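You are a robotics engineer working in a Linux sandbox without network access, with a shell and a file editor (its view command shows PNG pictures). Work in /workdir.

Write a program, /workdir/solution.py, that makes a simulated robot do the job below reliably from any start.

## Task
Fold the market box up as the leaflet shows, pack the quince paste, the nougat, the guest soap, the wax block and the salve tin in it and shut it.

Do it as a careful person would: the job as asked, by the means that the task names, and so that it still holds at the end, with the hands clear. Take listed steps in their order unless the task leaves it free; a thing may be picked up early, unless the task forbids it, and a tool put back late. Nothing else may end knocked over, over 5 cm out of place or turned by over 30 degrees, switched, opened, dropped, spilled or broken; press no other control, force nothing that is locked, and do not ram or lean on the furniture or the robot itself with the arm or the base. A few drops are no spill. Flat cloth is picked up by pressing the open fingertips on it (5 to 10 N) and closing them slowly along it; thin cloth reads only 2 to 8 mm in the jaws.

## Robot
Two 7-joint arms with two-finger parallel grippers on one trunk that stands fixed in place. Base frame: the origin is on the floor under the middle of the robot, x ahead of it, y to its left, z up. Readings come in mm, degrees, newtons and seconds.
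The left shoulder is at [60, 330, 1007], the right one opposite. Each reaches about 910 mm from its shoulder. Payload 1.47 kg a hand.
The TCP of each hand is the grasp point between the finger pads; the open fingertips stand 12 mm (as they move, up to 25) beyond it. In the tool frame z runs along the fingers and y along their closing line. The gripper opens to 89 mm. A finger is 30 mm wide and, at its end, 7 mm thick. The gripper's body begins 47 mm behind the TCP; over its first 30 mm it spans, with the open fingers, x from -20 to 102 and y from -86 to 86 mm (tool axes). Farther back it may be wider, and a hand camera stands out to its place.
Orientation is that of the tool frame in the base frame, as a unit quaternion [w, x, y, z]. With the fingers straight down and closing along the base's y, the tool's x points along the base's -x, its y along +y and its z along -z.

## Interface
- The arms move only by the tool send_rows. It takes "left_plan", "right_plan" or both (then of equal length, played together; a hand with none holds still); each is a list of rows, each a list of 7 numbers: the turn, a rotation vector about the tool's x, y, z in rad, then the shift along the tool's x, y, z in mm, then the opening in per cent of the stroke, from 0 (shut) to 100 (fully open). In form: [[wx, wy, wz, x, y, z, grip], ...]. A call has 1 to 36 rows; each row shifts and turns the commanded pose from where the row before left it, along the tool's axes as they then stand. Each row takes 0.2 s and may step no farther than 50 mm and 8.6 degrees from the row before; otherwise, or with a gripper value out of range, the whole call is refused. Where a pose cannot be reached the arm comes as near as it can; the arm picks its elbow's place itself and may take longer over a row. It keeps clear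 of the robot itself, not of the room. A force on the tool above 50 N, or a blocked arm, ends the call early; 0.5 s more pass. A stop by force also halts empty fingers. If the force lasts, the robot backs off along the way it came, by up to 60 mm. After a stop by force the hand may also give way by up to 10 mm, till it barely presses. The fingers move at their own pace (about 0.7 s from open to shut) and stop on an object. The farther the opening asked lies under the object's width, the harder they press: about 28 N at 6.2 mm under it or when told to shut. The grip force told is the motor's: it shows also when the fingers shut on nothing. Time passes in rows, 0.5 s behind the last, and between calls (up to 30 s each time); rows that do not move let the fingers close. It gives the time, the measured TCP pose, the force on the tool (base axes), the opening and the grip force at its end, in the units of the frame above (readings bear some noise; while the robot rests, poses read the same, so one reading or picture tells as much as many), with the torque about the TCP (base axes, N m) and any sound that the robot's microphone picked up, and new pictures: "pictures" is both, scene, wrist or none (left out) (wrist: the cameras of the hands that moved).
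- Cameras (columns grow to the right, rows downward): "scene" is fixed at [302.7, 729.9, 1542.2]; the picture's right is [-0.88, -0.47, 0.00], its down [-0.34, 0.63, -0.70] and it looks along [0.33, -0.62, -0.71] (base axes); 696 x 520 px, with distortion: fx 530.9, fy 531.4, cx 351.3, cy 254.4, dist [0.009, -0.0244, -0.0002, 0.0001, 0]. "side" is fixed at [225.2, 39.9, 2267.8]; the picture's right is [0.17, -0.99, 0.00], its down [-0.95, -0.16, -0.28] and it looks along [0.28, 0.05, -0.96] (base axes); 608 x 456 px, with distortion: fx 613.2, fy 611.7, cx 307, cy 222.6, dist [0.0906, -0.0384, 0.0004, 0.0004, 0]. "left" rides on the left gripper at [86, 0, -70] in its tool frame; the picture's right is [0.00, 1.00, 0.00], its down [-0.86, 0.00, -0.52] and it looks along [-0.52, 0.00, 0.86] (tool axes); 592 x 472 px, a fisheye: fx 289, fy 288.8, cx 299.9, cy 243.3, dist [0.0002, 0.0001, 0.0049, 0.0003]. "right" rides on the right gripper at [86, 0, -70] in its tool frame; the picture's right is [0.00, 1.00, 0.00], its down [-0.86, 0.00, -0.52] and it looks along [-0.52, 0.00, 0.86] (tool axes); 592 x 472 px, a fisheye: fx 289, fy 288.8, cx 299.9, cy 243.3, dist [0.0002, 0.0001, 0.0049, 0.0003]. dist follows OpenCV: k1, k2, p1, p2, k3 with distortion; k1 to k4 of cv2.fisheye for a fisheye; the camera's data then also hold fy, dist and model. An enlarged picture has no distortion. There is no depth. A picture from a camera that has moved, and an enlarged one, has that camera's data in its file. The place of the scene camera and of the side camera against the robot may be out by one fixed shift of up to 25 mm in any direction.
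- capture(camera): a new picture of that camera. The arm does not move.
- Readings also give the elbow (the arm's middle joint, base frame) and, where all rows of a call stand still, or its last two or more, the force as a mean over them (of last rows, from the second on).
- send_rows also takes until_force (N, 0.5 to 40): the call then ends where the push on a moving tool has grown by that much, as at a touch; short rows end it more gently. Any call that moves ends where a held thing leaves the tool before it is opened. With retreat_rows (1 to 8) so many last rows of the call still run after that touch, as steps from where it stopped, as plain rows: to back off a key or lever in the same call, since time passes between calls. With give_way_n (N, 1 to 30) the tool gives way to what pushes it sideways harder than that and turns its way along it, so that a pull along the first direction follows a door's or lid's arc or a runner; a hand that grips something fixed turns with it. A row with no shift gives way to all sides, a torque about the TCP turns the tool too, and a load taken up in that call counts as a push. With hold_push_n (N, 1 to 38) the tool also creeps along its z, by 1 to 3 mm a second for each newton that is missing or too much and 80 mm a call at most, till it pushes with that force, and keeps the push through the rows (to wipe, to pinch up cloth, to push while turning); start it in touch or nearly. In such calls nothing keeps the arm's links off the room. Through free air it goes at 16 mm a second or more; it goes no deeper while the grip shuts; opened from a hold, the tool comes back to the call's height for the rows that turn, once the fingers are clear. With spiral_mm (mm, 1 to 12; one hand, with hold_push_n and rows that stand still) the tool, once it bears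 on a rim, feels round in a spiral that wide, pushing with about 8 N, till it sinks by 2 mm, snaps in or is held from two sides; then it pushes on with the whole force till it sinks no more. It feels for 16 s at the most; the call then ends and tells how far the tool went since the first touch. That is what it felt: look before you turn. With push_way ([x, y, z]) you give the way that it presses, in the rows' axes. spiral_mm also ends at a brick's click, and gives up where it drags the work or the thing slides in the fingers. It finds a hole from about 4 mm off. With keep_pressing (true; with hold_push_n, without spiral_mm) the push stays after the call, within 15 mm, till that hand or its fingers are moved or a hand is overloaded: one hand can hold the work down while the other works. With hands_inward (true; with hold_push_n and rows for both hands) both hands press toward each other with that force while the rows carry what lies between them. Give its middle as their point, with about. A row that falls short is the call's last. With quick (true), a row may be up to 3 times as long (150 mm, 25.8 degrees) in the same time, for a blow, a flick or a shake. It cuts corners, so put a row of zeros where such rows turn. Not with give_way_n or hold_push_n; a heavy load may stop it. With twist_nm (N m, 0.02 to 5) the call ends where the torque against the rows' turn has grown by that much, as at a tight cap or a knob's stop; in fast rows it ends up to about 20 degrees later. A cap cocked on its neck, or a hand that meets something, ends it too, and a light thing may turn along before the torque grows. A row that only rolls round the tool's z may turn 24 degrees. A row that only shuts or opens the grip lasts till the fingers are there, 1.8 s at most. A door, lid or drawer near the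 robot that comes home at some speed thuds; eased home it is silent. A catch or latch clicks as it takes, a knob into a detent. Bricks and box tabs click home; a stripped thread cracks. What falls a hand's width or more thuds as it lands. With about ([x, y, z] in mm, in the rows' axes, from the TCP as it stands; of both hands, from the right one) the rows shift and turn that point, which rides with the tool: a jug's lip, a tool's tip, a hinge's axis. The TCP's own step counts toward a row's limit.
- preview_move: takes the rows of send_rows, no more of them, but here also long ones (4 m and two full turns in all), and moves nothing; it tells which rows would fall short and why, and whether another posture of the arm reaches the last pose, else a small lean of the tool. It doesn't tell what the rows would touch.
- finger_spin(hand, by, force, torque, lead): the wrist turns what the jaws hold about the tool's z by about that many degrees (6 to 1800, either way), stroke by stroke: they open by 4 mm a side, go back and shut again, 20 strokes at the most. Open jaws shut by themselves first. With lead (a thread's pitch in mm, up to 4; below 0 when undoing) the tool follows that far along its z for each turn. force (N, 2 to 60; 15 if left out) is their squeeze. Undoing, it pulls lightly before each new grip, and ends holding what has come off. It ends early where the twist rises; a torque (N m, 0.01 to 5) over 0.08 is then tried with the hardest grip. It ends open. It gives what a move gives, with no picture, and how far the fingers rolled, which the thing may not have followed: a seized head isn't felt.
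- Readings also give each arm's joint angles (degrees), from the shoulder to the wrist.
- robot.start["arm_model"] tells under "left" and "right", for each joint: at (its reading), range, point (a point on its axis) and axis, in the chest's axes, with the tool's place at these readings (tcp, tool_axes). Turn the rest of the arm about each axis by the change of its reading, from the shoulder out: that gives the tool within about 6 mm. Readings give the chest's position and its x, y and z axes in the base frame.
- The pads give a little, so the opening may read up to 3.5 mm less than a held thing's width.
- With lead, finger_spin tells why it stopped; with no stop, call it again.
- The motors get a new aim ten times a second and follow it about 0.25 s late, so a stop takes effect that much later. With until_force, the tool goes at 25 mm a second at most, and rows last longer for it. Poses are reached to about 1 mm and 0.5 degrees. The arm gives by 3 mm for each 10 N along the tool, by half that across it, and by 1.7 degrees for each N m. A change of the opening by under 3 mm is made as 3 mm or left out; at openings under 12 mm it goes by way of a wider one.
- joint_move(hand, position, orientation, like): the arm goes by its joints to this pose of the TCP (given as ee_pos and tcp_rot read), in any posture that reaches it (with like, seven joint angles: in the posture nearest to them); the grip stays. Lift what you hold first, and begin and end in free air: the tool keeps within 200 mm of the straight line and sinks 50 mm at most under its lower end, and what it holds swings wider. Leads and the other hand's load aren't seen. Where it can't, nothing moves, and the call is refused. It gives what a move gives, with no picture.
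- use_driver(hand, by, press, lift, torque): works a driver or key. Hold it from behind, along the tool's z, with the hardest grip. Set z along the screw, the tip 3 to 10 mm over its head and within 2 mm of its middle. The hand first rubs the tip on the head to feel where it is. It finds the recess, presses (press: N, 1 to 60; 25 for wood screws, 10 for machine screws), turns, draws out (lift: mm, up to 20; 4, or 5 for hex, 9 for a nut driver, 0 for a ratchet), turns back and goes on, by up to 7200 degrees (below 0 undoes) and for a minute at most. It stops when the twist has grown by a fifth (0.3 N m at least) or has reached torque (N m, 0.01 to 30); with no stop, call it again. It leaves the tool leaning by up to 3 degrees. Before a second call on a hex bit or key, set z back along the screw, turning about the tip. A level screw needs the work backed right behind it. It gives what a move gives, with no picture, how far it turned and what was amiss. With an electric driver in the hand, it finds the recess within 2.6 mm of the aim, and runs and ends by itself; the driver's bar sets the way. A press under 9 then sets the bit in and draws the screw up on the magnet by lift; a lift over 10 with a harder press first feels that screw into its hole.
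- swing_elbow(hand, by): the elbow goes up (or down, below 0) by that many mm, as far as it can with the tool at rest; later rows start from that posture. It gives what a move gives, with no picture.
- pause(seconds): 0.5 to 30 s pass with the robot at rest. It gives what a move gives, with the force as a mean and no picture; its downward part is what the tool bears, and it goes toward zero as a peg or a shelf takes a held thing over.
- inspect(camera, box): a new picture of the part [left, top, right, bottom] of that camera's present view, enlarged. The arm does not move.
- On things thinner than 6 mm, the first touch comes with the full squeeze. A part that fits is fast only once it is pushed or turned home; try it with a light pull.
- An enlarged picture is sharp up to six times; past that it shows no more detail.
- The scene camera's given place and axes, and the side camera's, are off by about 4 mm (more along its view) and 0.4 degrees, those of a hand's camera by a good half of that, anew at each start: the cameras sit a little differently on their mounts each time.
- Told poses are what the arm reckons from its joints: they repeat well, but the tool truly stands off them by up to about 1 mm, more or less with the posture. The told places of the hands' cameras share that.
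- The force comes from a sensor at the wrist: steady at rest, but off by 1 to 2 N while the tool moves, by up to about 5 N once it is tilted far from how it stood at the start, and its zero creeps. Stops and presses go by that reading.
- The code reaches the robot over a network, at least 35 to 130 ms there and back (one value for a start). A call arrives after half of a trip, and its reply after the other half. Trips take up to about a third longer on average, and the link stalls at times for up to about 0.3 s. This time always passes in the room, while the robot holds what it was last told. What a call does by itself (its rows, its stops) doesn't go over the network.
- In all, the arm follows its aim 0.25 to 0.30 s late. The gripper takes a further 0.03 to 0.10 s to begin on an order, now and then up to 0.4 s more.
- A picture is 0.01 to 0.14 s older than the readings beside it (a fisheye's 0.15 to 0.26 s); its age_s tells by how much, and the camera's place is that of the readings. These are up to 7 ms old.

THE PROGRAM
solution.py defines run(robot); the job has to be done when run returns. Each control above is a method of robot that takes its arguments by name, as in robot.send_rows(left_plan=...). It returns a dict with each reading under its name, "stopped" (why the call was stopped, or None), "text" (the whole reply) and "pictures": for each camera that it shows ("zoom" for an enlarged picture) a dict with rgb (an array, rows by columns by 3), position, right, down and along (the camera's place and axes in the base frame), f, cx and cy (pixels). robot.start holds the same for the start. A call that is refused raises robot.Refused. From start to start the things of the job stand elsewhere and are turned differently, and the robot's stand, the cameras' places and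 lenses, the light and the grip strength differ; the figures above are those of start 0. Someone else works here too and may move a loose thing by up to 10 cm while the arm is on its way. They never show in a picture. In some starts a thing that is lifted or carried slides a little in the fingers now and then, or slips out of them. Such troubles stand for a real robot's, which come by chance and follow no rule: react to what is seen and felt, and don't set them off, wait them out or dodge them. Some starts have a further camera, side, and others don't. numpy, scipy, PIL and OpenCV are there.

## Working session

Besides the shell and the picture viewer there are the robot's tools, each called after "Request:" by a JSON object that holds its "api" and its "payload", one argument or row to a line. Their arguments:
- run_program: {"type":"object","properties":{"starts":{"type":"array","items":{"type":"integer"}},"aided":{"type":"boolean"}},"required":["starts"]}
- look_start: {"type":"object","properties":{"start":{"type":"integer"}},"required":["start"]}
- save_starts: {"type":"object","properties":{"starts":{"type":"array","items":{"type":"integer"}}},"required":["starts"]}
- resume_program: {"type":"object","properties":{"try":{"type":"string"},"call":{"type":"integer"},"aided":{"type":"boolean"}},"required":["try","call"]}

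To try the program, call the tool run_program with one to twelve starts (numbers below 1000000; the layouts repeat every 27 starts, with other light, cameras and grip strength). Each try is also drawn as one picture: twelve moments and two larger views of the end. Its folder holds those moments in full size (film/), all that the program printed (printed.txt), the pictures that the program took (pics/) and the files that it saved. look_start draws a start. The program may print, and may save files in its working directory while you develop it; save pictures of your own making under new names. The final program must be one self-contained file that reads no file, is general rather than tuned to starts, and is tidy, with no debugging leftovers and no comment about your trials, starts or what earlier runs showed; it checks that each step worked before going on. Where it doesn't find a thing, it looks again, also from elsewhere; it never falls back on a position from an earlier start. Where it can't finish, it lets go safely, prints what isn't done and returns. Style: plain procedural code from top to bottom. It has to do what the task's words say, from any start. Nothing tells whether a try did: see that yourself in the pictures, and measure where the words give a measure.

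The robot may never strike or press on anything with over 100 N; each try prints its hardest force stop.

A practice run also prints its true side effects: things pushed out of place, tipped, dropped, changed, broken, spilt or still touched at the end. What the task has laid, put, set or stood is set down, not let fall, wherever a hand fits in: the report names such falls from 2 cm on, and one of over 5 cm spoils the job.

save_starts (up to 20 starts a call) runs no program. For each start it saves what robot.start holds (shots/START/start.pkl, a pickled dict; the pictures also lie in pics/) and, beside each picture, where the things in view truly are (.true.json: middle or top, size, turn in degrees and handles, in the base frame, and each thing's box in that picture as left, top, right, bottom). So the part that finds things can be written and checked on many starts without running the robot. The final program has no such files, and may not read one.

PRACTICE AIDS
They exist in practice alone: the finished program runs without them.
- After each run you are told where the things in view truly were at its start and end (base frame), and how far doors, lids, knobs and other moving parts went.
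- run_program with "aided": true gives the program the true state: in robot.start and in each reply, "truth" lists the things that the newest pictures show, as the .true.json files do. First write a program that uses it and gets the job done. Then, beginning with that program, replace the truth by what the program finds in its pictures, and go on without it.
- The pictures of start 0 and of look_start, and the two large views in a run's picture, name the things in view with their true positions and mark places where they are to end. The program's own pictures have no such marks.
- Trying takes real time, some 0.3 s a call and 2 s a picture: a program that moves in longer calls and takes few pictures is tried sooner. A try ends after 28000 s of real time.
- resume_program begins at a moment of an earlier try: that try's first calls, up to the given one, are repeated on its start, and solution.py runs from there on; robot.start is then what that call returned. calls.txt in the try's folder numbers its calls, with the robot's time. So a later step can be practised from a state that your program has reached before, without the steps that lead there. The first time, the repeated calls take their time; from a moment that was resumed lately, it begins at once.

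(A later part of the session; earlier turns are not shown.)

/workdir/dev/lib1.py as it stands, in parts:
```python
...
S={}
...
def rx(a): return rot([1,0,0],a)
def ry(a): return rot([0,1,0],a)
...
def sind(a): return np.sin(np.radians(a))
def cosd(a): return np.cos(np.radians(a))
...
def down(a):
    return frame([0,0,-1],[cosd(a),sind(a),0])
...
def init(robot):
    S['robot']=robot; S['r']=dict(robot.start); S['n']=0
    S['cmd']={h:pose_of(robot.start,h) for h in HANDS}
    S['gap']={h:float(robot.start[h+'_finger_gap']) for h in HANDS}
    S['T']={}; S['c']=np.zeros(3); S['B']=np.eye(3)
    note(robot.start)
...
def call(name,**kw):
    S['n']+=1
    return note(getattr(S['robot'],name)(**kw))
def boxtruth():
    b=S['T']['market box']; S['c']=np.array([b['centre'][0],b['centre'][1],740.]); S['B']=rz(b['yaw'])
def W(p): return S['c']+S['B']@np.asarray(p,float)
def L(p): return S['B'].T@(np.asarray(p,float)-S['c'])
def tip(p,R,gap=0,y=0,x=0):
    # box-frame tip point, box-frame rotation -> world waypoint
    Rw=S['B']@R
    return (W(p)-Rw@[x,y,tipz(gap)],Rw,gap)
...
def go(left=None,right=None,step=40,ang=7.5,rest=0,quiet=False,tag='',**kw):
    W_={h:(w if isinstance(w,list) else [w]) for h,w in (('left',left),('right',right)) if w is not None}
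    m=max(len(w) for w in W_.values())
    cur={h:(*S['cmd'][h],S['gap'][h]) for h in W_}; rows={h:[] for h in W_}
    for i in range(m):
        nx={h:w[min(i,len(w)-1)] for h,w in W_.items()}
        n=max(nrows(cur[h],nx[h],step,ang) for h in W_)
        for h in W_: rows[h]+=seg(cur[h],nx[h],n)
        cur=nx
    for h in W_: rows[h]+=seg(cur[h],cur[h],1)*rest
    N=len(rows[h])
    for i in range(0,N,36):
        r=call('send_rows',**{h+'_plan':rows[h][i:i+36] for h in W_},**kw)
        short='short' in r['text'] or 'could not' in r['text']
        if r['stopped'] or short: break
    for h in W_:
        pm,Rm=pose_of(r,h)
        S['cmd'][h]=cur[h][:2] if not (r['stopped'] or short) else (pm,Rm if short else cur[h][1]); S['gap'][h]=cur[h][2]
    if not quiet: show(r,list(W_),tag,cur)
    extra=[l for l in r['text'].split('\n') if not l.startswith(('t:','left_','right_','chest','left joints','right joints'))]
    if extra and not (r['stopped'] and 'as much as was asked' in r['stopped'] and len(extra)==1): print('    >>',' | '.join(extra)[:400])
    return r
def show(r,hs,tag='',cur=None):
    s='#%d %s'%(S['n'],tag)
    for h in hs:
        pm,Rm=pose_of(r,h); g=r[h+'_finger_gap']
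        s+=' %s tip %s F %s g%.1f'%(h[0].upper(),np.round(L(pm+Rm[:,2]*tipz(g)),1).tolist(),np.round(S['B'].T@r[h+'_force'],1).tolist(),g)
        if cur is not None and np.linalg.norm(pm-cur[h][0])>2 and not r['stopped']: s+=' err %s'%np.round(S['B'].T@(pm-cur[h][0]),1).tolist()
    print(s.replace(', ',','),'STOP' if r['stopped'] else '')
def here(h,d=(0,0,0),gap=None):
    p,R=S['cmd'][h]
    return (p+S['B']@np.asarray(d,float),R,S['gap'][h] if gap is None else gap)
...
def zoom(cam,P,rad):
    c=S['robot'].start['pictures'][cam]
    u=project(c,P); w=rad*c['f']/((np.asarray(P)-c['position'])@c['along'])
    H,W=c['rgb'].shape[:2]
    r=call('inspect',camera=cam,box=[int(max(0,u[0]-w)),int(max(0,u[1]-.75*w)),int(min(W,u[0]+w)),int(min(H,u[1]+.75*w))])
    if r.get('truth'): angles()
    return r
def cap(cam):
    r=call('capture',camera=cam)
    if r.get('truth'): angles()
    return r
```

Request:
{"api": "run_program", "payload": {
  "starts": [0],
  "aided": true
}}

```text
start 0: the program ran to its end; ended at 44 s after 27 calls; force stops 0; side effects: market box is still touched; picture: runs/006_start0/film.png
truly, at the start (base frame, mm): market box middle [598.0, 13.0, 741.0], turned -31.0 degrees; quince paste middle [572.0, -224.0, 750.0], turned 167.0 degrees; market box inside top [599.0, 14.0, 742.0], turned -31.0 degrees; nougat middle [752.0, -178.0, 750.0], turned -158.0 degrees; guest soap middle [674.0, -334.0, 750.0], turned 112.0 degrees; wax block middle [673.0, 368.0, 750.0], turned 31.0 degrees; salve tin middle [662.0, 502.0, 750.0], turned 63.0 degrees; market box left side middle [503.0, 71.0, 741.0], turned to -0.0 degrees (shut 90.0, open 0.0); market box left back ear middle [553.0, 152.0, 741.0], turned to 0.0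 degrees (shut 90.0, open 0.0); market box left front ear middle [452.0, -12.0, 741.0], turned to -0.0 degrees (shut 90.0, open 0.0); market box left lid wing middle [611.0, 229.0, 741.0], turned to 0.0 degrees (shut 90.0, open 0.0); market box back wall middle [648.0, 95.0, 741.0], turned to -0.0 degrees (shut 90.0, open 0.0); market box front wall middle [548.0, -69.0, 741.0], turned to -0.0 degrees (shut 90.0, open 0.0); market box lid middle [696.0, 173.0, 741.0], turned to 0.0 degrees (shut 90.0, open 0.0); market box wall top middle [533.0, -93.0, 741.0], turned to -0.0 degrees (shut 90.0, open 0.0); market box inner wall middle [519.0, -117.0, 741.0], turned to -0.0 degrees (shut 90.0, open 0.0)
truly, at the end (base frame, mm): market box middle [599.0, 13.0, 741.0], turned -31.0 degrees; quince paste middle [572.0, -224.0, 750.0], turned 167.0 degrees; market box inside top [599.0, 15.0, 742.0], turned -31.0 degrees; nougat middle [752.0, -178.0, 750.0], turned -158.0 degrees; guest soap middle [674.0, -334.0, 750.0], turned 112.0 degrees; wax block middle [673.0, 368.0, 750.0], turned 31.0 degrees; salve tin middle [662.0, 502.0, 750.0], turned 63.0 degrees; market box front wall middle [549.0, -69.0, 741.0], turned to 0.0 degrees (shut 90.0, open 0.0); market box right side middle [694.0, -45.0, 741.0], turned to 0.0 degrees (shut 90.0, open 0.0); market box wall top middle [534.0, -93.0, 741.0], turned to -0.0 degrees (shut 90.0, open 0.0); market box right front ear middle [643.0, -128.0, 741.0], turned to 0.0 degrees (shut 90.0, open 0.0); market box back wall middle [649.0, 95.0, 741.0], turned to 0.0 degrees (shut 90.0, open 0.0); market box inner wall middle [520.0, -116.0, 741.0], turned to -0.0 degrees (shut 90.0, open 0.0); market box right back ear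 middle [743.0, 37.0, 741.0], turned to 0.0 degrees (shut 90.0, open 0.0); market box left side middle [503.0, 71.0, 741.0], turned to 0.0 degrees (shut 90.0, open 0.0); market box left front ear middle [453.0, -11.0, 741.0], turned to 0.0 degrees (shut 90.0, open 0.0)
truly, parts that move: market box left side turns from 90 (shut) to 0 (open) degrees: -0 at the start, -0 to -0 on the way, 0 at the end; market box left back ear turns from 90 (shut) to 0 (open) degrees: 0 at the start, 0 to 0 on the way, 0 at the end; market box left front ear turns from 90 (shut) to 0 (open) degrees: -0 at the start, -0 to -0 on the way, 0 at the end; market box left lid wing turns from 90 (shut) to 0 (open) degrees: 0 at the start, 0 to 0 on the way, 0 at the end; market box back wall turns from 90 (shut) to 0 (open) degrees: -0 at the start, -0 to -0 on the way, 0 at the end; market box front wall turns from 90 (shut) to 0 (open) degrees: -0 at the start, -0 to -0 on the way, 0 at the end; market box lid turns from 90 (shut) to 0 (open) degrees: 0 at the start, 0 to 0 on the way, 0 at the end; market box wall top turns from 90 (shut) to 0 (open) degrees: -0 at the start, -0 to -0 on the way, -0 at the end
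 
    >> left hand out of reach, approached as far as the arm can: row 11 (row 11: joint 2, 7 at its end (1 is at the shoulder); short by 11.0 mm and 6.0 degrees)
#3  R tip [29.7,-19.7,16.8] F [0.0,0.1,0.3] g0.0 
#4  R tip [30.3,-19.7,8.0] F [0.0,0.1,0.9] g0.0 STOP
#5  R tip [30.2,-19.6,7.4] F [-1.3,-2.1,6.1] g0.0 err [-0.1,0.1,3.4] 
#6  L tip [-172.4,24.2,142.1] F [0.1,-0.4,0.2] g0.0 err [-24.2,1.7,130.5] 
    >> left hand out of reach, approached as far as the arm can: row 1 (row 1: joint 2, 7 at its end (1 is at the shoulder); short by 19.0 mm and 7.0 degrees)
#7  L tip [-173.4,22.5,141.0] F [0.2,-0.3,0.2] g0.0 err [-25.1,0.1,151.4] 
    >> left hand out of reach, approached as far as the arm can: row 2 (row 2: joint 2, 7 at its end (1 is at the shoulder); short by 3.0 mm and 1.0 degrees)
    box [598.0, 13.0, 741.0] -31.0 tilt 0 {}
#9  L tip [-164.1,21.1,141.4] F [0.1,-0.2,0.5] g0.0 err [-5.7,-1.4,0.4] 
    >> left hand out of reach, approached as far as the arm can: row 12 (row 12: joint 2, 7 at its end (1 is at the shoulder); short by 3.0 mm and 1.0 degrees)
#10  L tip [-164.1,21.1,141.4] F [0.1,-0.4,0.4] g0.0 
#11  L tip [-162.9,21.6,141.3] F [0.2,-0.5,0.6] g0.0 
#12 a5 L tip [-162.6,21.7,145.6] F [0.1,-0.1,0.2] g0.0 
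#13 a10 L tip [-162.7,21.3,149.7] F [0.2,-0.1,0.5] g0.0 
    box [598.0, 13.0, 741.0] -31.0 tilt 0 {}
#15 a20 L tip [-160.3,21.6,158.4] F [-0.1,-0.4,0.5] g0.0 
#16 a30 L tip [-156.4,21.7,166.6] F [-0.0,-0.1,0.4] g0.0 
    box [599.0, 13.0, 741.0] -31.0 tilt 0 {}
#18 a45 L tip [-148.5,21.3,176.5] F [0.1,-0.1,-0.1] g0.0 
#19 a60 L tip [-142.5,21.5,180.5] F [-0.0,-0.4,0.3] g0.0 err [-4.1,0.3,-4.7] 
    >> left hand out of reach, approached as far as the arm can: row 4 (row 4: joint 7 at its end (1 is at the shoulder); short by 3.0 mm and 0.0 degrees)
    box [599.0, 13.0, 741.0] -31.0 tilt 0 {}
#21 a75 L tip [-140.0,22.6,181.7] F [0.4,-0.2,0.3] g0.0 err [-13.8,1.5,-8.6] 
    >> left hand out of reach, approached as far as the arm can: row 2 (row 2: joint 7 at its end (1 is at the shoulder); short by 3.0 mm and 0.0 degrees)
#22 a90 L tip [-137.5,22.2,180.8] F [0.1,-0.4,0.2] g0.0 err [-24.2,1.2,-11.2] 
    >> left hand out of reach, approached as far as the arm can: row 2 (row 2: joint 7 at its end (1 is at the shoulder); short by 4.0 mm and 0.0 degrees)
    box [599.0, 13.0, 741.0] -31.0 tilt 0 {}
#24  L tip [-187.3,22.9,181.2] F [0.0,-0.2,0.3] g0.0 
    box [599.0, 13.0, 741.0] -31.0 tilt 0 {}
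    box [599.0, 13.0, 741.0] -31.0 tilt 0 {}
```

```bash
cd /workdir; cat >> dev/lib1.py <<'E'
def split(h,p,R):
    # tilt rotation vector and yaw, the yaw unwrapped round the wrist's dead direction
    z=R[:,2]; ax=np.cross([0,0,-1],z); s=np.linalg.norm(ax)
    w=ax/s*np.arctan2(s,-z[2]) if s>1e-9 else np.zeros(3)
    x=Rot.from_rotvec(-w).apply(R[:,0]); yaw=np.degrees(np.arctan2(x[1],x[0]))
    wr=p-247*z; sh=np.array([60,330 if h=='left' else -330])
    out=np.degrees(np.arctan2(wr[1]-sh[1],wr[0]-sh[0]))
    return w,out+(yaw-out+180)%360-180
def swing(h,w,a=None,step=40):
    a=(*S['cmd'][h],S['gap'][h]) if a is None else a
    t0,y0=split(h,a[0],a[1]); t1,y1=split(h,w[0],w[1])
    n=int(max(1,np.ceil(np.linalg.norm(w[0]-a[0])/step),np.ceil(np.hypot(abs(y1-y0),np.degrees(np.linalg.norm(t1-t0)))/7.)))
    return [(a[0]+(w[0]-a[0])*s,Rot.from_rotvec(t0+(t1-t0)*s).as_matrix()@down(y0+(y1-y0)*s),w[2]) for s in np.arange(1,n+1)/n]
def fly(left=None,right=None,**kw):
    return go(left=None if left is None else swing('left',left),right=None if right is None else swing('right',right),step=49,ang=8.5,**kw)
E
cat > dev/e1.py <<'E'
def run(robot):
    init(robot); boxtruth()
    RH=rx(20)@ry(10)@down(-90)
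    RL=rx(-15)@down(90)
    fly(right=tip([30,-20,100],RH),left=tip([-150,20,100],RL))
    go(right=tip([30,-20,15],RH))
    go(right=tip([30,-20,-10],RH),step=2,until_force=3)
    go(right=here('right',(0,0,-5)),rest=2)
    go(left=tip([-150,20,12],RL))
    go(left=tip([-150,20,-10],RL),step=2,until_force=2)
    zoom('scene',W([-80,0,20]),130)
    go(left=here('left',(15,0,0)),step=1,until_force=3)
    go(left=here('left'),rest=2)
    go(left=here('left',(0.5,0,0)),rest=2)
    p0=L(S['cmd']['left'][0])
    for a in (5,10,20,30,45,60,75,90):
        p=p0+[50.6*(1-cosd(a)),0,50.6*sind(a)]
        go(left=(W(p),S['cmd']['left'][1],0),step=3,rest=2,tag='a%d'%a)
        if a in (10,30,60,90): zoom('scene',W([-80,0,20]),130)
    go(left=here('left',(-50,0,0)),step=10)
    zoom('scene',W([-80,0,20]),130)
    call('pause',seconds=10)
    zoom('scene',W([-80,0,20]),130)
E
cat dev/lib1.py dev/e1.py > solution.py
```

```text
(no output)
```

Request:
{"api": "run_program", "payload": {
  "starts": [0],
  "aided": true
}}

```text
start 0: the program ran to its end; ended at 46 s after 26 calls; force stops 0; side effects: market box is still touched; picture: runs/007_start0/film.png
truly, at the start (base frame, mm): market box middle [598.0, 13.0, 741.0], turned -31.0 degrees; quince paste middle [572.0, -224.0, 750.0], turned 167.0 degrees; market box inside top [599.0, 14.0, 742.0], turned -31.0 degrees; nougat middle [752.0, -178.0, 750.0], turned -158.0 degrees; guest soap middle [674.0, -334.0, 750.0], turned 112.0 degrees; wax block middle [673.0, 368.0, 750.0], turned 31.0 degrees; salve tin middle [662.0, 502.0, 750.0], turned 63.0 degrees; market box left side middle [503.0, 71.0, 741.0], turned to -0.0 degrees (shut 90.0, open 0.0); market box left back ear middle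 [553.0, 152.0, 741.0], turned to 0.0 degrees (shut 90.0, open 0.0); market box left front ear middle [452.0, -12.0, 741.0], turned to -0.0 degrees (shut 90.0, open 0.0); market box left lid wing middle [611.0, 229.0, 741.0], turned to 0.0 degrees (shut 90.0, open 0.0); market box back wall middle [648.0, 95.0, 741.0], turned to -0.0 degrees (shut 90.0, open 0.0); market box front wall middle [548.0, -69.0, 741.0], turned to -0.0 degrees (shut 90.0, open 0.0); market box lid middle [696.0, 173.0, 741.0], turned to 0.0 degrees (shut 90.0, open 0.0); market box wall top middle [533.0, -93.0, 741.0], turned to -0.0 degrees (shut 90.0, open 0.0); market box inner wall middle [519.0, -117.0, 741.0], turned to -0.0 degrees (shut 90.0, open 0.0)
truly, at the end (base frame, mm): market box middle [599.0, 13.0, 741.0], turned -31.0 degrees; quince paste middle [572.0, -224.0, 750.0], turned 167.0 degrees; market box inside top [599.0, 15.0, 742.0], turned -31.0 degrees; nougat middle [752.0, -178.0, 750.0], turned -158.0 degrees; guest soap middle [674.0, -334.0, 750.0], turned 112.0 degrees; wax block middle [673.0, 368.0, 750.0], turned 31.0 degrees; salve tin middle [662.0, 502.0, 750.0], turned 63.0 degrees; market box front wall middle [549.0, -69.0, 741.0], turned to 0.0 degrees (shut 90.0, open 0.0); market box left side middle [503.0, 71.0, 741.0], turned to 0.0 degrees (shut 90.0, open 0.0); market box right side middle [694.0, -45.0, 741.0], turned to 0.0 degrees (shut 90.0, open 0.0); market box wall top middle [534.0, -93.0, 741.0], turned to -0.0 degrees (shut 90.0, open 0.0); market box right front ear middle [643.0, -128.0, 741.0], turned to 0.0 degrees (shut 90.0, open 0.0); market box left back ear middle [553.0, 153.0, 741.0], turned to 0.0 degrees (shut 90.0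, open 0.0); market box inner wall middle [520.0, -116.0, 741.0], turned to -0.0 degrees (shut 90.0, open 0.0); market box back wall middle [649.0, 95.0, 741.0], turned to 0.0 degrees (shut 90.0, open 0.0); market box left front ear middle [453.0, -11.0, 741.0], turned to -0.0 degrees (shut 90.0, open 0.0)
truly, parts that move: market box left side turns from 90 (shut) to 0 (open) degrees: -0 at the start, -0 to -0 on the way, 0 at the end; market box left back ear turns from 90 (shut) to 0 (open) degrees: 0 at the start, 0 to 0 on the way, 0 at the end; market box left front ear turns from 90 (shut) to 0 (open) degrees: -0 at the start, -0 to -0 on the way, -0 at the end; market box left lid wing turns from 90 (shut) to 0 (open) degrees: 0 at the start, 0 to 0 on the way, 0 at the end; market box back wall turns from 90 (shut) to 0 (open) degrees: -0 at the start, -0 to -0 on the way, 0 at the end; market box front wall turns from 90 (shut) to 0 (open) degrees: -0 at the start, -0 to -0 on the way, 0 at the end; market box lid turns from 90 (shut) to 0 (open) degrees: 0 at the start, 0 to 0 on the way, 0 at the end; market box wall top turns from 90 (shut) to 0 (open) degrees: -0 at the start, -0 to -0 on the way, -0 at the end
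#1  L tip [-150.2,20.4,100.4] F [-0.1,-0.4,0.3] g0.0 R tip [29.6,-19.9,100.6] F [0.1,0.2,-0.5] g0.0 
#2  R tip [29.8,-19.7,16.0] F [0.1,0.1,0.2] g0.0 
#3  R tip [29.8,-20.1,7.8] F [0.3,0.1,1.0] g0.0 STOP
#4  R tip [30.1,-19.6,7.2] F [-1.2,-2.3,7.4] g0.0 err [0.3,0.5,4.4] 
#5  L tip [-150.5,21.0,11.8] F [0.3,-0.2,0.7] g0.0 
#6  L tip [-151.0,20.5,3.1] F [0.1,-0.2,0.8] g0.0 STOP
    box [599.0, 13.0, 741.0] -31.0 tilt 0 {}
#8  L tip [-146.7,20.5,3.1] F [0.5,-0.1,0.9] g0.0 STOP
#9  L tip [-146.7,20.6,3.1] F [0.7,-0.3,0.5] g0.0 
#10  L tip [-146.7,20.6,3.1] F [0.4,-0.0,0.4] g0.0 
#11 a5 L tip [-146.1,20.4,7.3] F [0.2,-0.1,0.5] g0.0 
#12 a10 L tip [-145.7,20.4,11.7] F [0.2,0.0,0.5] g0.0 
    box [599.0, 13.0, 741.0] -31.0 tilt 0 {}
#14 a20 L tip [-143.2,20.6,19.9] F [0.2,-0.2,0.4] g0.0 
#15 a30 L tip [-139.2,20.9,27.8] F [0.3,-0.1,0.5] g0.0 
    box [599.0, 13.0, 741.0] -31.0 tilt 0 {}
#17 a45 L tip [-131.5,20.9,38.3] F [0.4,-0.0,0.5] g0.0 
#18 a60 L tip [-120.5,20.9,46.0] F [0.4,-0.2,0.4] g0.0 
    box [599.0, 13.0, 741.0] -31.0 tilt 0 {}
#20 a75 L tip [-108.3,20.7,52.0] F [0.2,-0.2,0.5] g0.0 
#21 a90 L tip [-95.3,20.9,53.5] F [0.4,-0.2,0.3] g0.0 
    box [599.0, 13.0, 741.0] -31.0 tilt 0 {}
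#23  L tip [-146.1,21.1,53.3] F [0.4,0.0,0.4] g0.0 
    box [599.0, 13.0, 741.0] -31.0 tilt 0 {}
    box [599.0, 13.0, 741.0] -31.0 tilt 0 {}
```

```bash
cd /workdir; cat > dev/e1.py <<'E'
def run(robot):
    init(robot); boxtruth()
    RH=rx(20)@ry(10)@down(-90)
    RL=down(90)
    fly(right=tip([30,-20,100],RH),left=tip([-150,20,100],RL))
    go(right=tip([30,-20,15],RH))
    go(right=tip([30,-20,-10],RH),step=2,until_force=3)
    go(right=here('right',(0,0,-5)),rest=2)
    go(left=tip([-150,20,12],RL))
    go(left=tip([-150,20,-10],RL),step=2,until_force=2)
    for k in range(14):
        r=go(left=here('left',(1,0,0)),rest=3)
        if (S['B'].T@r['left_force'])[0]<-4: break
    show(r,['right'])
    zoom('scene',W([-80,0,20]),130)
    p0=L(S['cmd']['left'][0])
    for a in (2,5,10,20,30,45,60,75,90):
        p=p0+[50.6*(1-cosd(a)),0,50.6*sind(a)]
        go(left=(W(p),S['cmd']['left'][1],0),step=3,rest=3,tag='a%d'%a)
        if a in (10,30,60,90): zoom('scene',W([-80,0,20]),130)
    go(left=here('left',(-50,0,0)),step=10)
    zoom('scene',W([-80,0,20]),130)
    call('pause',seconds=10)
    zoom('scene',W([-80,0,20]),130)
E
cat dev/lib1.py dev/e1.py > solution.py
```

```text
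(no output)
```

Request:
{"api": "run_program", "payload": {
  "starts": [0],
  "aided": true
}}

```text
start 0: the program ran to its end; ended at 65 s after 38 calls; force stops 0; side effects: market box is still touched; picture: runs/008_start0/film.png
truly, at the start (base frame, mm): market box middle [598.0, 13.0, 741.0], turned -31.0 degrees; quince paste middle [572.0, -224.0, 750.0], turned 167.0 degrees; market box inside top [599.0, 14.0, 742.0], turned -31.0 degrees; nougat middle [752.0, -178.0, 750.0], turned -158.0 degrees; guest soap middle [674.0, -334.0, 750.0], turned 112.0 degrees; wax block middle [673.0, 368.0, 750.0], turned 31.0 degrees; salve tin middle [662.0, 502.0, 750.0], turned 63.0 degrees; market box left side middle [503.0, 71.0, 741.0], turned to -0.0 degrees (shut 90.0, open 0.0); market box left back ear middle [553.0, 152.0, 741.0], turned to 0.0 degrees (shut 90.0, open 0.0); market box left front ear middle [452.0, -12.0, 741.0], turned to -0.0 degrees (shut 90.0, open 0.0); market box left lid wing middle [611.0, 229.0, 741.0], turned to 0.0 degrees (shut 90.0, open 0.0); market box back wall middle [648.0, 95.0, 741.0], turned to -0.0 degrees (shut 90.0, open 0.0); market box front wall middle [548.0, -69.0, 741.0], turned to -0.0 degrees (shut 90.0, open 0.0); market box lid middle [696.0, 173.0, 741.0], turned to 0.0 degrees (shut 90.0, open 0.0); market box wall top middle [533.0, -93.0, 741.0], turned to -0.0 degrees (shut 90.0, open 0.0); market box inner wall middle [519.0, -117.0, 741.0], turned to -0.0 degrees (shut 90.0, open 0.0)
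truly, at the end (base frame, mm): market box middle [599.0, 13.0, 741.0], turned -31.0 degrees; quince paste middle [572.0, -224.0, 750.0], turned 167.0 degrees; market box inside top [600.0, 14.0, 742.0], turned -31.0 degrees; nougat middle [752.0, -178.0, 750.0], turned -158.0 degrees; guest soap middle [674.0, -334.0, 750.0], turned 112.0 degrees; wax block middle [673.0, 368.0, 750.0], turned 31.0 degrees; salve tin middle [662.0, 502.0, 750.0], turned 63.0 degrees; market box left side middle [504.0, 71.0, 741.0], turned to 0.0 degrees (shut 90.0, open 0.0); market box front wall middle [549.0, -69.0, 741.0], turned to 0.0 degrees (shut 90.0, open 0.0); market box right side middle [694.0, -45.0, 741.0], turned to 0.0 degrees (shut 90.0, open 0.0); market box wall top middle [534.0, -93.0, 741.0], turned to -0.0 degrees (shut 90.0, open 0.0); market box right front ear middle [643.0, -128.0, 741.0], turned to 0.0 degrees (shut 90.0, open 0.0); market box left back ear middle [554.0, 153.0, 741.0], turned to 0.0 degrees (shut 90.0, open 0.0); market box inner wall middle [519.0, -116.0, 741.0], turned to -0.0 degrees (shut 90.0, open 0.0); market box back wall middle [649.0, 95.0, 741.0], turned to 0.0 degrees (shut 90.0, open 0.0); market box left front ear middle [453.0, -11.0, 741.0], turned to 0.0 degrees (shut 90.0, open 0.0)
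truly, parts that move: market box left side turns from 90 (shut) to 0 (open) degrees: -0 at the start, -0 to -0 on the way, 0 at the end; market box left back ear turns from 90 (shut) to 0 (open) degrees: 0 at the start, 0 to 0 on the way, 0 at the end; market box left front ear turns from 90 (shut) to 0 (open) degrees: -0 at the start, -0 to -0 on the way, 0 at the end; market box left lid wing turns from 90 (shut) to 0 (open) degrees: 0 at the start, 0 to 0 on the way, 0 at the end; market box back wall turns from 90 (shut) to 0 (open) degrees: -0 at the start, -0 to -0 on the way, 0 at the end; market box front wall turns from 90 (shut) to 0 (open) degrees: -0 at the start, -0 to -0 on the way, 0 at the end; market box lid turns from 90 (shut) to 0 (open) degrees: 0 at the start, 0 to 0 on the way, 0 at the end; market box wall top turns from 90 (shut) to 0 (open) degrees: -0 at the start, -0 to -0 on the way, -0 at the end
#1  L tip [-150.1,19.9,100.3] F [0.1,-0.2,0.1] g0.0 R tip [29.5,-19.8,100.7] F [0.0,0.0,-0.2] g0.0 
#2  R tip [29.0,-20.0,14.9] F [-0.1,0.1,-0.2] g0.0 
#3  R tip [29.4,-19.8,7.9] F [-0.0,-0.1,1.2] g0.0 STOP
#4  R tip [29.8,-19.4,7.1] F [-1.2,-2.0,7.2] g0.0 err [0.4,0.5,4.2] 
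#5  L tip [-150.6,19.6,12.5] F [0.2,0.0,0.2] g0.0 
#6  L tip [-150.7,19.4,-0.9] F [-0.2,-0.0,0.5] g0.0 STOP
#7  L tip [-149.2,19.7,-0.9] F [0.2,0.1,0.3] g0.0 
#8  L tip [-148.5,19.0,-0.9] F [0.1,0.2,0.2] g0.0 
#9  L tip [-147.1,19.6,-0.6] F [-0.1,0.1,0.2] g0.0 
#10  L tip [-147.1,19.6,-0.6] F [0.3,0.2,0.1] g0.0 
#11  L tip [-145.8,19.9,-0.8] F [0.2,0.1,0.1] g0.0 
#12  L tip [-145.0,19.6,-0.7] F [0.1,-0.2,-0.2] g0.0 
#13  L tip [-143.5,19.9,-0.9] F [0.2,-0.1,-0.1] g0.0 
#14  L tip [-142.7,19.6,-0.6] F [-0.1,0.1,0.1] g0.0 
#15  L tip [-141.7,19.7,-0.8] F [-0.9,0.1,0.4] g0.0 
#16  L tip [-139.5,19.9,1.4] F [-1.4,-0.4,3.2] g0.0 err [1.2,0.4,2.3] 
#17  L tip [-139.1,19.8,1.4] F [-2.1,0.0,4.0] g0.0 err [0.5,0.4,2.3] 
#18  L tip [-137.9,20.0,1.3] F [-1.8,0.3,3.5] g0.0 err [0.8,0.5,2.2] 
#19  L tip [-137.4,20.0,1.3] F [-1.7,-0.0,3.4] g0.0 err [0.3,0.5,2.2] 
#20  L tip [-136.0,19.9,1.6] F [-1.5,0.4,3.7] g0.0 err [0.7,0.4,2.5] 
#20  R tip [30.0,-19.3,7.8] F [0.7,-0.3,1.6] g0.0 
    box [599.0, 13.0, 741.0] -31.0 tilt 0 {}
#22 a2 L tip [-135.7,19.9,1.6] F [0.1,0.2,2.5] g0.0 
#23 a5 L tip [-136.2,19.8,3.6] F [0.1,0.3,-0.2] g0.0 
#24 a10 L tip [-135.6,19.3,8.2] F [0.1,0.1,0.2] g0.0 
    box [599.0, 13.0, 741.0] -31.0 tilt 0 {}
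#26 a20 L tip [-133.1,19.6,15.8] F [0.0,0.0,0.0] g0.0 
#27 a30 L tip [-129.9,19.8,24.0] F [0.3,0.2,-0.1] g0.0 
    box [599.0, 13.0, 741.0] -31.0 tilt 0 {}
#29 a45 L tip [-121.7,19.6,34.8] F [0.1,-0.0,-0.1] g0.0 
#30 a60 L tip [-111.3,20.0,42.6] F [0.1,0.1,-0.1] g0.0 
    box [599.0, 13.0, 741.0] -31.0 tilt 0 {}
#32 a75 L tip [-99.1,19.9,47.8] F [0.1,0.1,-0.1] g0.0 
#33 a90 L tip [-86.2,20.1,49.3] F [0.1,-0.2,0.2] g0.0 
    box [599.0, 13.0, 741.0] -31.0 tilt 0 {}
#35  L tip [-136.1,19.6,49.4] F [0.3,0.2,-0.1] g0.0 
    box [599.0, 13.0, 741.0] -31.0 tilt 0 {}
    box [599.0, 13.0, 741.0] -31.0 tilt 0 {}
```

```bash
cd /workdir; cat > dev/e1.py <<'E'
def run(robot):
    init(robot); boxtruth()
    RH=rx(20)@ry(15)@down(-90)
    # left: tool x along box +y, tool y along box +x; outer finger is at tool -y
    G=40
    RL=ry(-4)@down(90)
    fly(right=tip([40,-30,100],RH),left=tip([-143,20,100],RL,G,y=-G/2))
    go(right=tip([40,-30,15],RH))
    go(right=tip([40,-30,-10],RH),step=2,until_force=3)
    go(right=here('right'),rest=4,hold_push_n=12,keep_pressing=True)
    go(left=tip([-143,20,12],RL,G,y=-G/2))
    go(left=tip([-143,20,-10],RL,G,y=-G/2),step=2,until_force=2)
    go(left=here('left',(0,0,-0.5)),rest=3)
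    for k in range(12):
        r=go(left=here('left',(1,0,0)),rest=3)
        if (S['B'].T@r['left_force'])[0]<-5: break
    show(r,['right'])
    zoom('scene',W([-80,0,20]),130)
    p0=L(S['cmd']['left'][0]); R0=S['cmd']['left'][1]
    for a in (2,5,10,20,30):
        p=p0+[50.6*(1-cosd(a)),0,50.6*sind(a)]
        go(left=(W(p),S['cmd']['left'][1],G),step=3,rest=3,tag='a%d'%a)
        if a in (10,30,60,90): zoom('scene',W([-80,0,20]),130)
    cap('left')
E
cat dev/lib1.py dev/e1.py > solution.py
```

```text
(no output)
```

Request:
{"api": "run_program", "payload": {
  "starts": [0],
  "aided": true
}}

```text
start 0: the program ran to its end; ended at 42 s after 28 calls; force stops 0; side effects: market box is still touched; picture: runs/009_start0/film.png
truly, at the start (base frame, mm): market box middle [598.0, 13.0, 741.0], turned -31.0 degrees; quince paste middle [572.0, -224.0, 750.0], turned 167.0 degrees; market box inside top [599.0, 14.0, 742.0], turned -31.0 degrees; nougat middle [752.0, -178.0, 750.0], turned -158.0 degrees; guest soap middle [674.0, -334.0, 750.0], turned 112.0 degrees; wax block middle [673.0, 368.0, 750.0], turned 31.0 degrees; salve tin middle [662.0, 502.0, 750.0], turned 63.0 degrees; market box left side middle [503.0, 71.0, 741.0], turned to -0.0 degrees (shut 90.0, open 0.0); market box left back ear middle [553.0, 152.0, 741.0], turned to 0.0 degrees (shut 90.0, open 0.0); market box left front ear middle [452.0, -12.0, 741.0], turned to -0.0 degrees (shut 90.0, open 0.0); market box left lid wing middle [611.0, 229.0, 741.0], turned to 0.0 degrees (shut 90.0, open 0.0); market box back wall middle [648.0, 95.0, 741.0], turned to -0.0 degrees (shut 90.0, open 0.0); market box front wall middle [548.0, -69.0, 741.0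], turned to -0.0 degrees (shut 90.0, open 0.0); market box lid middle [696.0, 173.0, 741.0], turned to 0.0 degrees (shut 90.0, open 0.0); market box wall top middle [533.0, -93.0, 741.0], turned to -0.0 degrees (shut 90.0, open 0.0); market box inner wall middle [519.0, -117.0, 741.0], turned to -0.0 degrees (shut 90.0, open 0.0)
truly, at the end (base frame, mm): market box middle [600.0, 15.0, 741.0], turned -31.0 degrees; quince paste middle [572.0, -224.0, 750.0], turned 167.0 degrees; market box inside top [601.0, 16.0, 742.0], turned -31.0 degrees; nougat middle [752.0, -178.0, 750.0], turned -158.0 degrees; guest soap middle [674.0, -334.0, 750.0], turned 112.0 degrees; wax block middle [673.0, 368.0, 750.0], turned 31.0 degrees; salve tin middle [662.0, 502.0, 750.0], turned 63.0 degrees; market box left side middle [505.0, 73.0, 741.0], turned to -0.0 degrees (shut 90.0, open 0.0); market box front wall middle [550.0, -67.0, 741.0], turned to 0.0 degrees (shut 90.0, open 0.0); market box right side middle [695.0, -43.0, 741.0], turned to 0.0 degrees (shut 90.0, open 0.0); market box right front ear middle [645.0, -126.0, 741.0], turned to 0.0 degrees (shut 90.0, open 0.0); market box left back ear middle [555.0, 155.0, 741.0], turned to 0.1 degrees (shut 90.0, open 0.0); market box wall top middle [535.0, -91.0, 741.0], turned to -0.0 degrees (shut 90.0, open 0.0); market box left front ear middle [454.0, -9.0, 741.0], turned to 0.0 degrees (shut 90.0, open 0.0); market box inner wall middle [521.0, -114.0, 741.0], turned to -0.0 degrees (shut 90.0, open 0.0); market box back wall middle [650.0, 97.0, 741.0], turned to 0.0 degrees (shut 90.0, open 0.0)
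truly, parts that move: market box left side turns from 90 (shut) to 0 (open) degrees: -0 at the start, -0 to 6.6 on the way, -0 at the end; market box left back ear turns from 90 (shut) to 0 (open) degrees: 0 at the start, 0 to 0.1 on the way, 0.1 at the end; market box left front ear turns from 90 (shut) to 0 (open) degrees: -0 at the start, -0 to -0 on the way, 0 at the end; market box left lid wing turns from 90 (shut) to 0 (open) degrees: 0 at the start, 0 to 0 on the way, 0 at the end; market box back wall turns from 90 (shut) to 0 (open) degrees: -0 at the start, -0 to -0 on the way, 0 at the end; market box front wall turns from 90 (shut) to 0 (open) degrees: -0 at the start, -0 to -0 on the way, 0 at the end; market box lid turns from 90 (shut) to 0 (open) degrees: 0 at the start, 0 to 0 on the way, 0 at the end; market box wall top turns from 90 (shut) to 0 (open) degrees: -0 at the start, -0 to -0 on the way, -0 at the end
#1  L tip [-123.2,20.9,101.3] F [-0.1,-0.4,0.0] g39.6 R tip [40.2,-29.7,100.7] F [0.1,-0.0,-0.6] g0.0 
#2  R tip [40.2,-29.0,15.8] F [0.1,-0.3,-0.4] g0.0 
#3  R tip [40.2,-29.6,8.2] F [-0.0,0.2,0.9] g0.0 STOP
#4  R tip [40.8,-26.9,7.2] F [-0.2,-4.8,11.0] g0.0 err [0.5,2.7,-1.0] 
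#5  L tip [-123.7,20.4,13.0] F [0.3,-0.4,0.2] g39.6 
#6  L tip [-124.0,19.6,1.0] F [-0.1,-0.1,0.1] g39.6 STOP
#7  L tip [-123.7,19.9,1.0] F [-0.3,-1.3,2.0] g40.0 
#8  L tip [-122.9,20.0,0.6] F [-1.5,-1.0,3.0] g40.0 
#9  L tip [-122.9,20.0,0.6] F [-1.2,-1.1,3.0] g40.0 
#10  L tip [-121.4,20.6,0.8] F [-1.9,-0.5,3.2] g40.0 
#11  L tip [-120.4,20.4,0.7] F [-2.0,-0.2,3.5] g40.0 
#12  L tip [-119.5,20.1,0.7] F [-1.9,-0.1,3.5] g40.0 
#13  L tip [-118.3,20.7,0.6] F [-2.2,-0.5,3.9] g40.0 
#14  L tip [-118.3,20.7,0.6] F [-2.2,-0.5,3.9] g40.0 
#15  L tip [-117.3,20.5,0.8] F [-2.1,-0.4,3.9] g40.5 
#16  L tip [-115.8,20.7,0.6] F [-2.0,-0.4,3.5] g40.0 
#17  L tip [-115.1,20.7,0.6] F [-3.0,0.5,3.7] g40.5 
#18  L tip [-115.3,20.6,0.4] F [-4.4,-0.5,4.2] g40.7 err [-2.1,1.1,-0.2] 
#19  L tip [-115.0,20.6,0.4] F [-6.1,0.1,5.4] g40.7 err [-2.7,1.0,-0.2] 
#19  R tip [40.8,-26.4,7.1] F [0.7,-2.9,11.2] g0.0 
    box [600.0, 15.0, 741.0] -31.0 tilt 0 {}
#21 a2 L tip [-115.1,20.6,0.4] F [-4.9,0.1,2.0] g40.7 err [-2.9,1.1,-2.0] 
#22 a5 L tip [-114.8,20.8,2.2] F [-3.6,0.4,-0.3] g40.5 err [-2.8,1.3,-2.8] 
#23 a10 L tip [-114.2,21.0,6.5] F [-3.7,0.3,-0.6] g40.5 err [-2.8,1.4,-2.9] 
    box [600.0, 15.0, 741.0] -31.0 tilt 0 {'ls': 7}
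#25 a20 L tip [-108.3,19.5,17.1] F [0.1,-0.1,-0.2] g39.6 
#26 a30 L tip [-105.0,20.4,25.1] F [0.2,-0.3,-0.2] g39.6 
    box [600.0, 15.0, 741.0] -31.0 tilt 0 {}
    box [600.0, 15.0, 741.0] -31.0 tilt 0 {}
```

```bash
cd /workdir; cat > dev/e1.py <<'E'
def run(robot):
    init(robot); boxtruth()
    RH=rx(20)@ry(15)@down(-90)
    G=40
    RL=ry(-3)@down(90)
    fly(right=tip([50,-30,100],RH),left=tip([-143,20,100],RL,G,y=-G/2))
    go(right=tip([50,-30,15],RH))
    go(right=tip([50,-30,-10],RH),step=2,until_force=3)
    go(right=here('right'),rest=4,hold_push_n=25,keep_pressing=True)
    go(left=tip([-140,20,12],RL,G,y=-G/2))
    go(left=tip([-140,20,-10],RL,G,y=-G/2),step=2,until_force=2)
    go(left=here('left',(0,0,-0.5)),rest=3)
    for k in range(12):
        r=go(left=here('left',(2,0,0)),rest=3)
        if (S['B'].T@r['left_force'])[0]<-11: break
    show(r,['right'])
    p0=L(S['cmd']['left'][0]); R0=S['cmd']['left'][1]
    for a in (5,10,15,20,25,30,40):
        p=p0+[50.6*(1-cosd(a)),0,50.6*sind(a)]
        go(left=(W(p),S['cmd']['left'][1],G),step=3,rest=2,tag='a%d'%a)
        if a in (20,40): zoom('scene',W([-80,0,20]),130)
    cap('left')
E
cat dev/lib1.py dev/e1.py > solution.py
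```

```text
(no output)
```

Request:
{"api": "run_program", "payload": {
  "starts": [0],
  "aided": true
}}

```text
start 0: the program ran to its end; ended at 38 s after 24 calls; force stops 0; side effects: market box is still touched; market box left side is still touched; picture: runs/010_start0/film.png
truly, at the start (base frame, mm): market box middle [598.0, 13.0, 741.0], turned -31.0 degrees; quince paste middle [572.0, -224.0, 750.0], turned 167.0 degrees; market box inside top [599.0, 14.0, 742.0], turned -31.0 degrees; nougat middle [752.0, -178.0, 750.0], turned -158.0 degrees; guest soap middle [674.0, -334.0, 750.0], turned 112.0 degrees; wax block middle [673.0, 368.0, 750.0], turned 31.0 degrees; salve tin middle [662.0, 502.0, 750.0], turned 63.0 degrees; market box left side middle [503.0, 71.0, 741.0], turned to -0.0 degrees (shut 90.0, open 0.0); market box left back ear middle [553.0, 152.0, 741.0], turned to 0.0 degrees (shut 90.0, open 0.0); market box left front ear middle [452.0, -12.0, 741.0], turned to -0.0 degrees (shut 90.0, open 0.0); market box left lid wing middle [611.0, 229.0, 741.0], turned to 0.0 degrees (shut 90.0, open 0.0); market box back wall middle [648.0, 95.0, 741.0], turned to -0.0 degrees (shut 90.0, open 0.0); market box front wall middle [548.0, -69.0, 741.0], turned to -0.0 degrees (shut 90.0, open 0.0); market box lid middle [696.0, 173.0, 741.0], turned to 0.0 degrees (shut 90.0, open 0.0); market box wall top middle [533.0, -93.0, 741.0], turned to -0.0 degrees (shut 90.0, open 0.0); market box inner wall middle [519.0, -117.0, 741.0], turned to -0.0 degrees (shut 90.0, open 0.0)
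truly, at the end (base frame, mm): market box middle [604.0, 17.0, 741.0], turned -32.0 degrees; quince paste middle [572.0, -224.0, 750.0], turned 167.0 degrees; market box inside top [605.0, 19.0, 742.0], turned -32.0 degrees; nougat middle [752.0, -178.0, 750.0], turned -158.0 degrees; guest soap middle [674.0, -334.0, 750.0], turned 112.0 degrees; wax block middle [673.0, 368.0, 750.0], turned 31.0 degrees; salve tin middle [662.0, 502.0, 750.0], turned 63.0 degrees; market box left side middle [514.0, 73.0, 757.0], turned to 39.2 degrees (shut 90.0, open 0.0); market box right side middle [699.0, -41.0, 741.0], turned to 0.1 degrees (shut 90.0, open 0.0); market box front wall middle [554.0, -64.0, 741.0], turned to 0.0 degrees (shut 90.0, open 0.0); market box right front ear middle [648.0, -123.0, 741.0], turned to 0.0 degrees (shut 90.0, open 0.0); market box left back ear middle [564.0, 154.0, 757.0], turned to 0.1 degrees (shut 90.0, open 0.0); market box wall top middle [539.0, -88.0, 741.0], turned to -0.0 degrees (shut 90.0, open 0.0); market box left front ear middle [463.0, -10.0, 757.0], turned to 0.0 degrees (shut 90.0, open 0.0); market box inner wall middle [525.0, -112.0, 741.0], turned to -0.0 degrees (shut 90.0, open 0.0); market box back wall middle [654.0, 99.0, 741.0], turned to 0.0 degrees (shut 90.0, open 0.0)
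truly, parts that move: market box left side turns from 90 (shut) to 0 (open) degrees: -0 at the start, -0 to 39.2 on the way, 39.2 at the end; market box left back ear turns from 90 (shut) to 0 (open) degrees: 0 at the start, 0 to 0.1 on the way, 0.1 at the end; market box left front ear turns from 90 (shut) to 0 (open) degrees: -0 at the start, -0 to -0 on the way, 0 at the end; market box left lid wing turns from 90 (shut) to 0 (open) degrees: 0 at the start, 0 to 0 on the way, 0 at the end; market box back wall turns from 90 (shut) to 0 (open) degrees: -0 at the start, -0 to -0 on the way, 0 at the end; market box front wall turns from 90 (shut) to 0 (open) degrees: -0 at the start, -0 to -0 on the way, 0 at the end; market box lid turns from 90 (shut) to 0 (open) degrees: 0 at the start, 0 to 0 on the way, 0 at the end; market box wall top turns from 90 (shut) to 0 (open) degrees: -0 at the start, -0 to -0 on the way, -0 at the end
#1  L tip [-123.3,21.0,100.3] F [-0.1,-0.2,-0.1] g39.6 R tip [49.5,-29.8,100.4] F [0.2,-0.1,-0.4] g0.0 
#2  R tip [49.7,-28.7,15.5] F [0.2,0.1,-0.4] g0.0 
#3  R tip [50.4,-29.8,8.1] F [0.3,0.1,0.8] g0.0 STOP
#4  R tip [51.1,-24.0,6.8] F [-1.7,-9.9,24.3] g0.0 err [0.5,5.8,-1.2] 
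#5  L tip [-120.8,20.9,12.6] F [0.3,-0.1,-0.2] g39.6 
#6  L tip [-121.1,20.2,0.7] F [-0.3,-0.1,0.1] g39.6 STOP
#7  L tip [-120.8,20.6,0.5] F [-0.1,-0.8,1.5] g39.6 
#8  L tip [-118.9,20.7,0.5] F [-0.9,-0.2,2.0] g39.6 
#9  L tip [-117.1,20.5,0.5] F [-0.8,0.7,2.1] g39.6 
#10  L tip [-115.5,20.2,0.5] F [-2.1,0.5,2.7] g40.0 
#11  L tip [-115.1,20.2,0.5] F [-4.2,-0.1,4.1] g40.5 
#12  L tip [-114.8,20.5,0.2] F [-6.8,0.0,4.3] g41.2 err [-3.4,0.3,-0.1] 
#13  L tip [-114.1,20.7,0.3] F [-9.8,0.8,5.8] g41.6 err [-4.6,0.5,-0.1] 
#14  L tip [-113.1,21.3,0.1] F [-12.6,0.7,7.6] g41.6 err [-5.6,1.1,-0.3] 
#14  R tip [52.2,-22.4,7.1] F [1.3,-6.4,23.3] g0.0 
#15 a5 L tip [-113.7,21.4,1.2] F [-1.4,0.8,1.0] g39.6 STOP
    >> stopped in row 4 (left hand): the held thing left the tool; the commanded pose is now the measured one
#16 a10 L tip [-112.6,21.6,5.2] F [-8.4,1.6,-0.3] g40.5 err [-5.5,1.3,-3.9] 
#17 a15 L tip [-111.6,21.8,8.7] F [-9.6,2.4,-0.1] g40.7 err [-5.3,1.6,-4.7] 
#18 a20 L tip [-110.1,22.0,14.1] F [-9.9,2.0,0.0] g40.7 err [-5.3,1.7,-3.5] 
    box [604.0, 17.0, 741.0] -32.0 tilt 0 {'ls': 16}
#20 a25 L tip [-108.2,22.0,18.6] F [-9.5,2.9,0.8] g40.7 err [-5.0,1.7,-3.1] 
#21 a30 L tip [-106.0,22.2,22.7] F [-10.9,2.9,2.4] g41.2 err [-4.8,1.9,-2.9] 
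#22 a40 L tip [-100.2,22.1,31.4] F [-9.9,2.5,5.2] g41.2 err [-4.1,1.9,-1.4] 
    box [604.0, 17.0, 741.0] -32.0 tilt 0 {'ls': 39}
    box [604.0, 17.0, 741.0] -32.0 tilt 0 {'ls': 39}
```

```bash
cd /workdir; python3 - <<'E'
s=open('dev/lib1.py').read()
s=s.replace("""        if r['stopped'] or short: break
""","""        if r['stopped'] or short: break
""")
open('dev/lib1.py','w').write(s)
E
cat > dev/e1.py <<'E'
def run(robot):
    import os
    print(os.getcwd(),os.path.exists('/workdir/runs/010_start0/calls.txt'))
    init(robot)
    cap('side'); boxtruth()
    go(left=here('left',(-45,0,-10)),step=10)
    cap('left')
    go(left=here('left',(-20,0,40),gap=0))
    RL=down(90)
    def arc(a,r=42):
        return tip([-86.3-r*cosd(a)-7,0,r*sind(a)],RL)
    RL=ry(-25)@down(90)
    go(left=tip([-150,0,8],RL))
    def arc(a,r=35):
        R=ry(-25)@down(90)
        return tip([-86.3-r*cosd(a)-1.5*sind(a),0,r*sind(a)],R,0,y=6.5)
    go(left=tip([-130,0,8],RL),step=5)
    for top in (60,90,90,105,120):
        go(left=[arc(a) for a in range(30,top+1,5)],step=5,rest=3,tag='to %d'%top)
        zoom('scene',W([-80,0,20]),130)
        if top==90:
            for k in range(2): show(call('pause',seconds=10),['left'])
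        go(left=here('left',(-45,0,0)),step=10)
        zoom('scene',W([-80,0,20]),130)
        if top in (60,120):
            for k in range(2):
                call('pause',seconds=20)
                zoom('scene',W([-80,0,20]),130)
        go(left=arc(30))
E
cat dev/lib1.py dev/e1.py > solution.py
```

```text
(no output)
```

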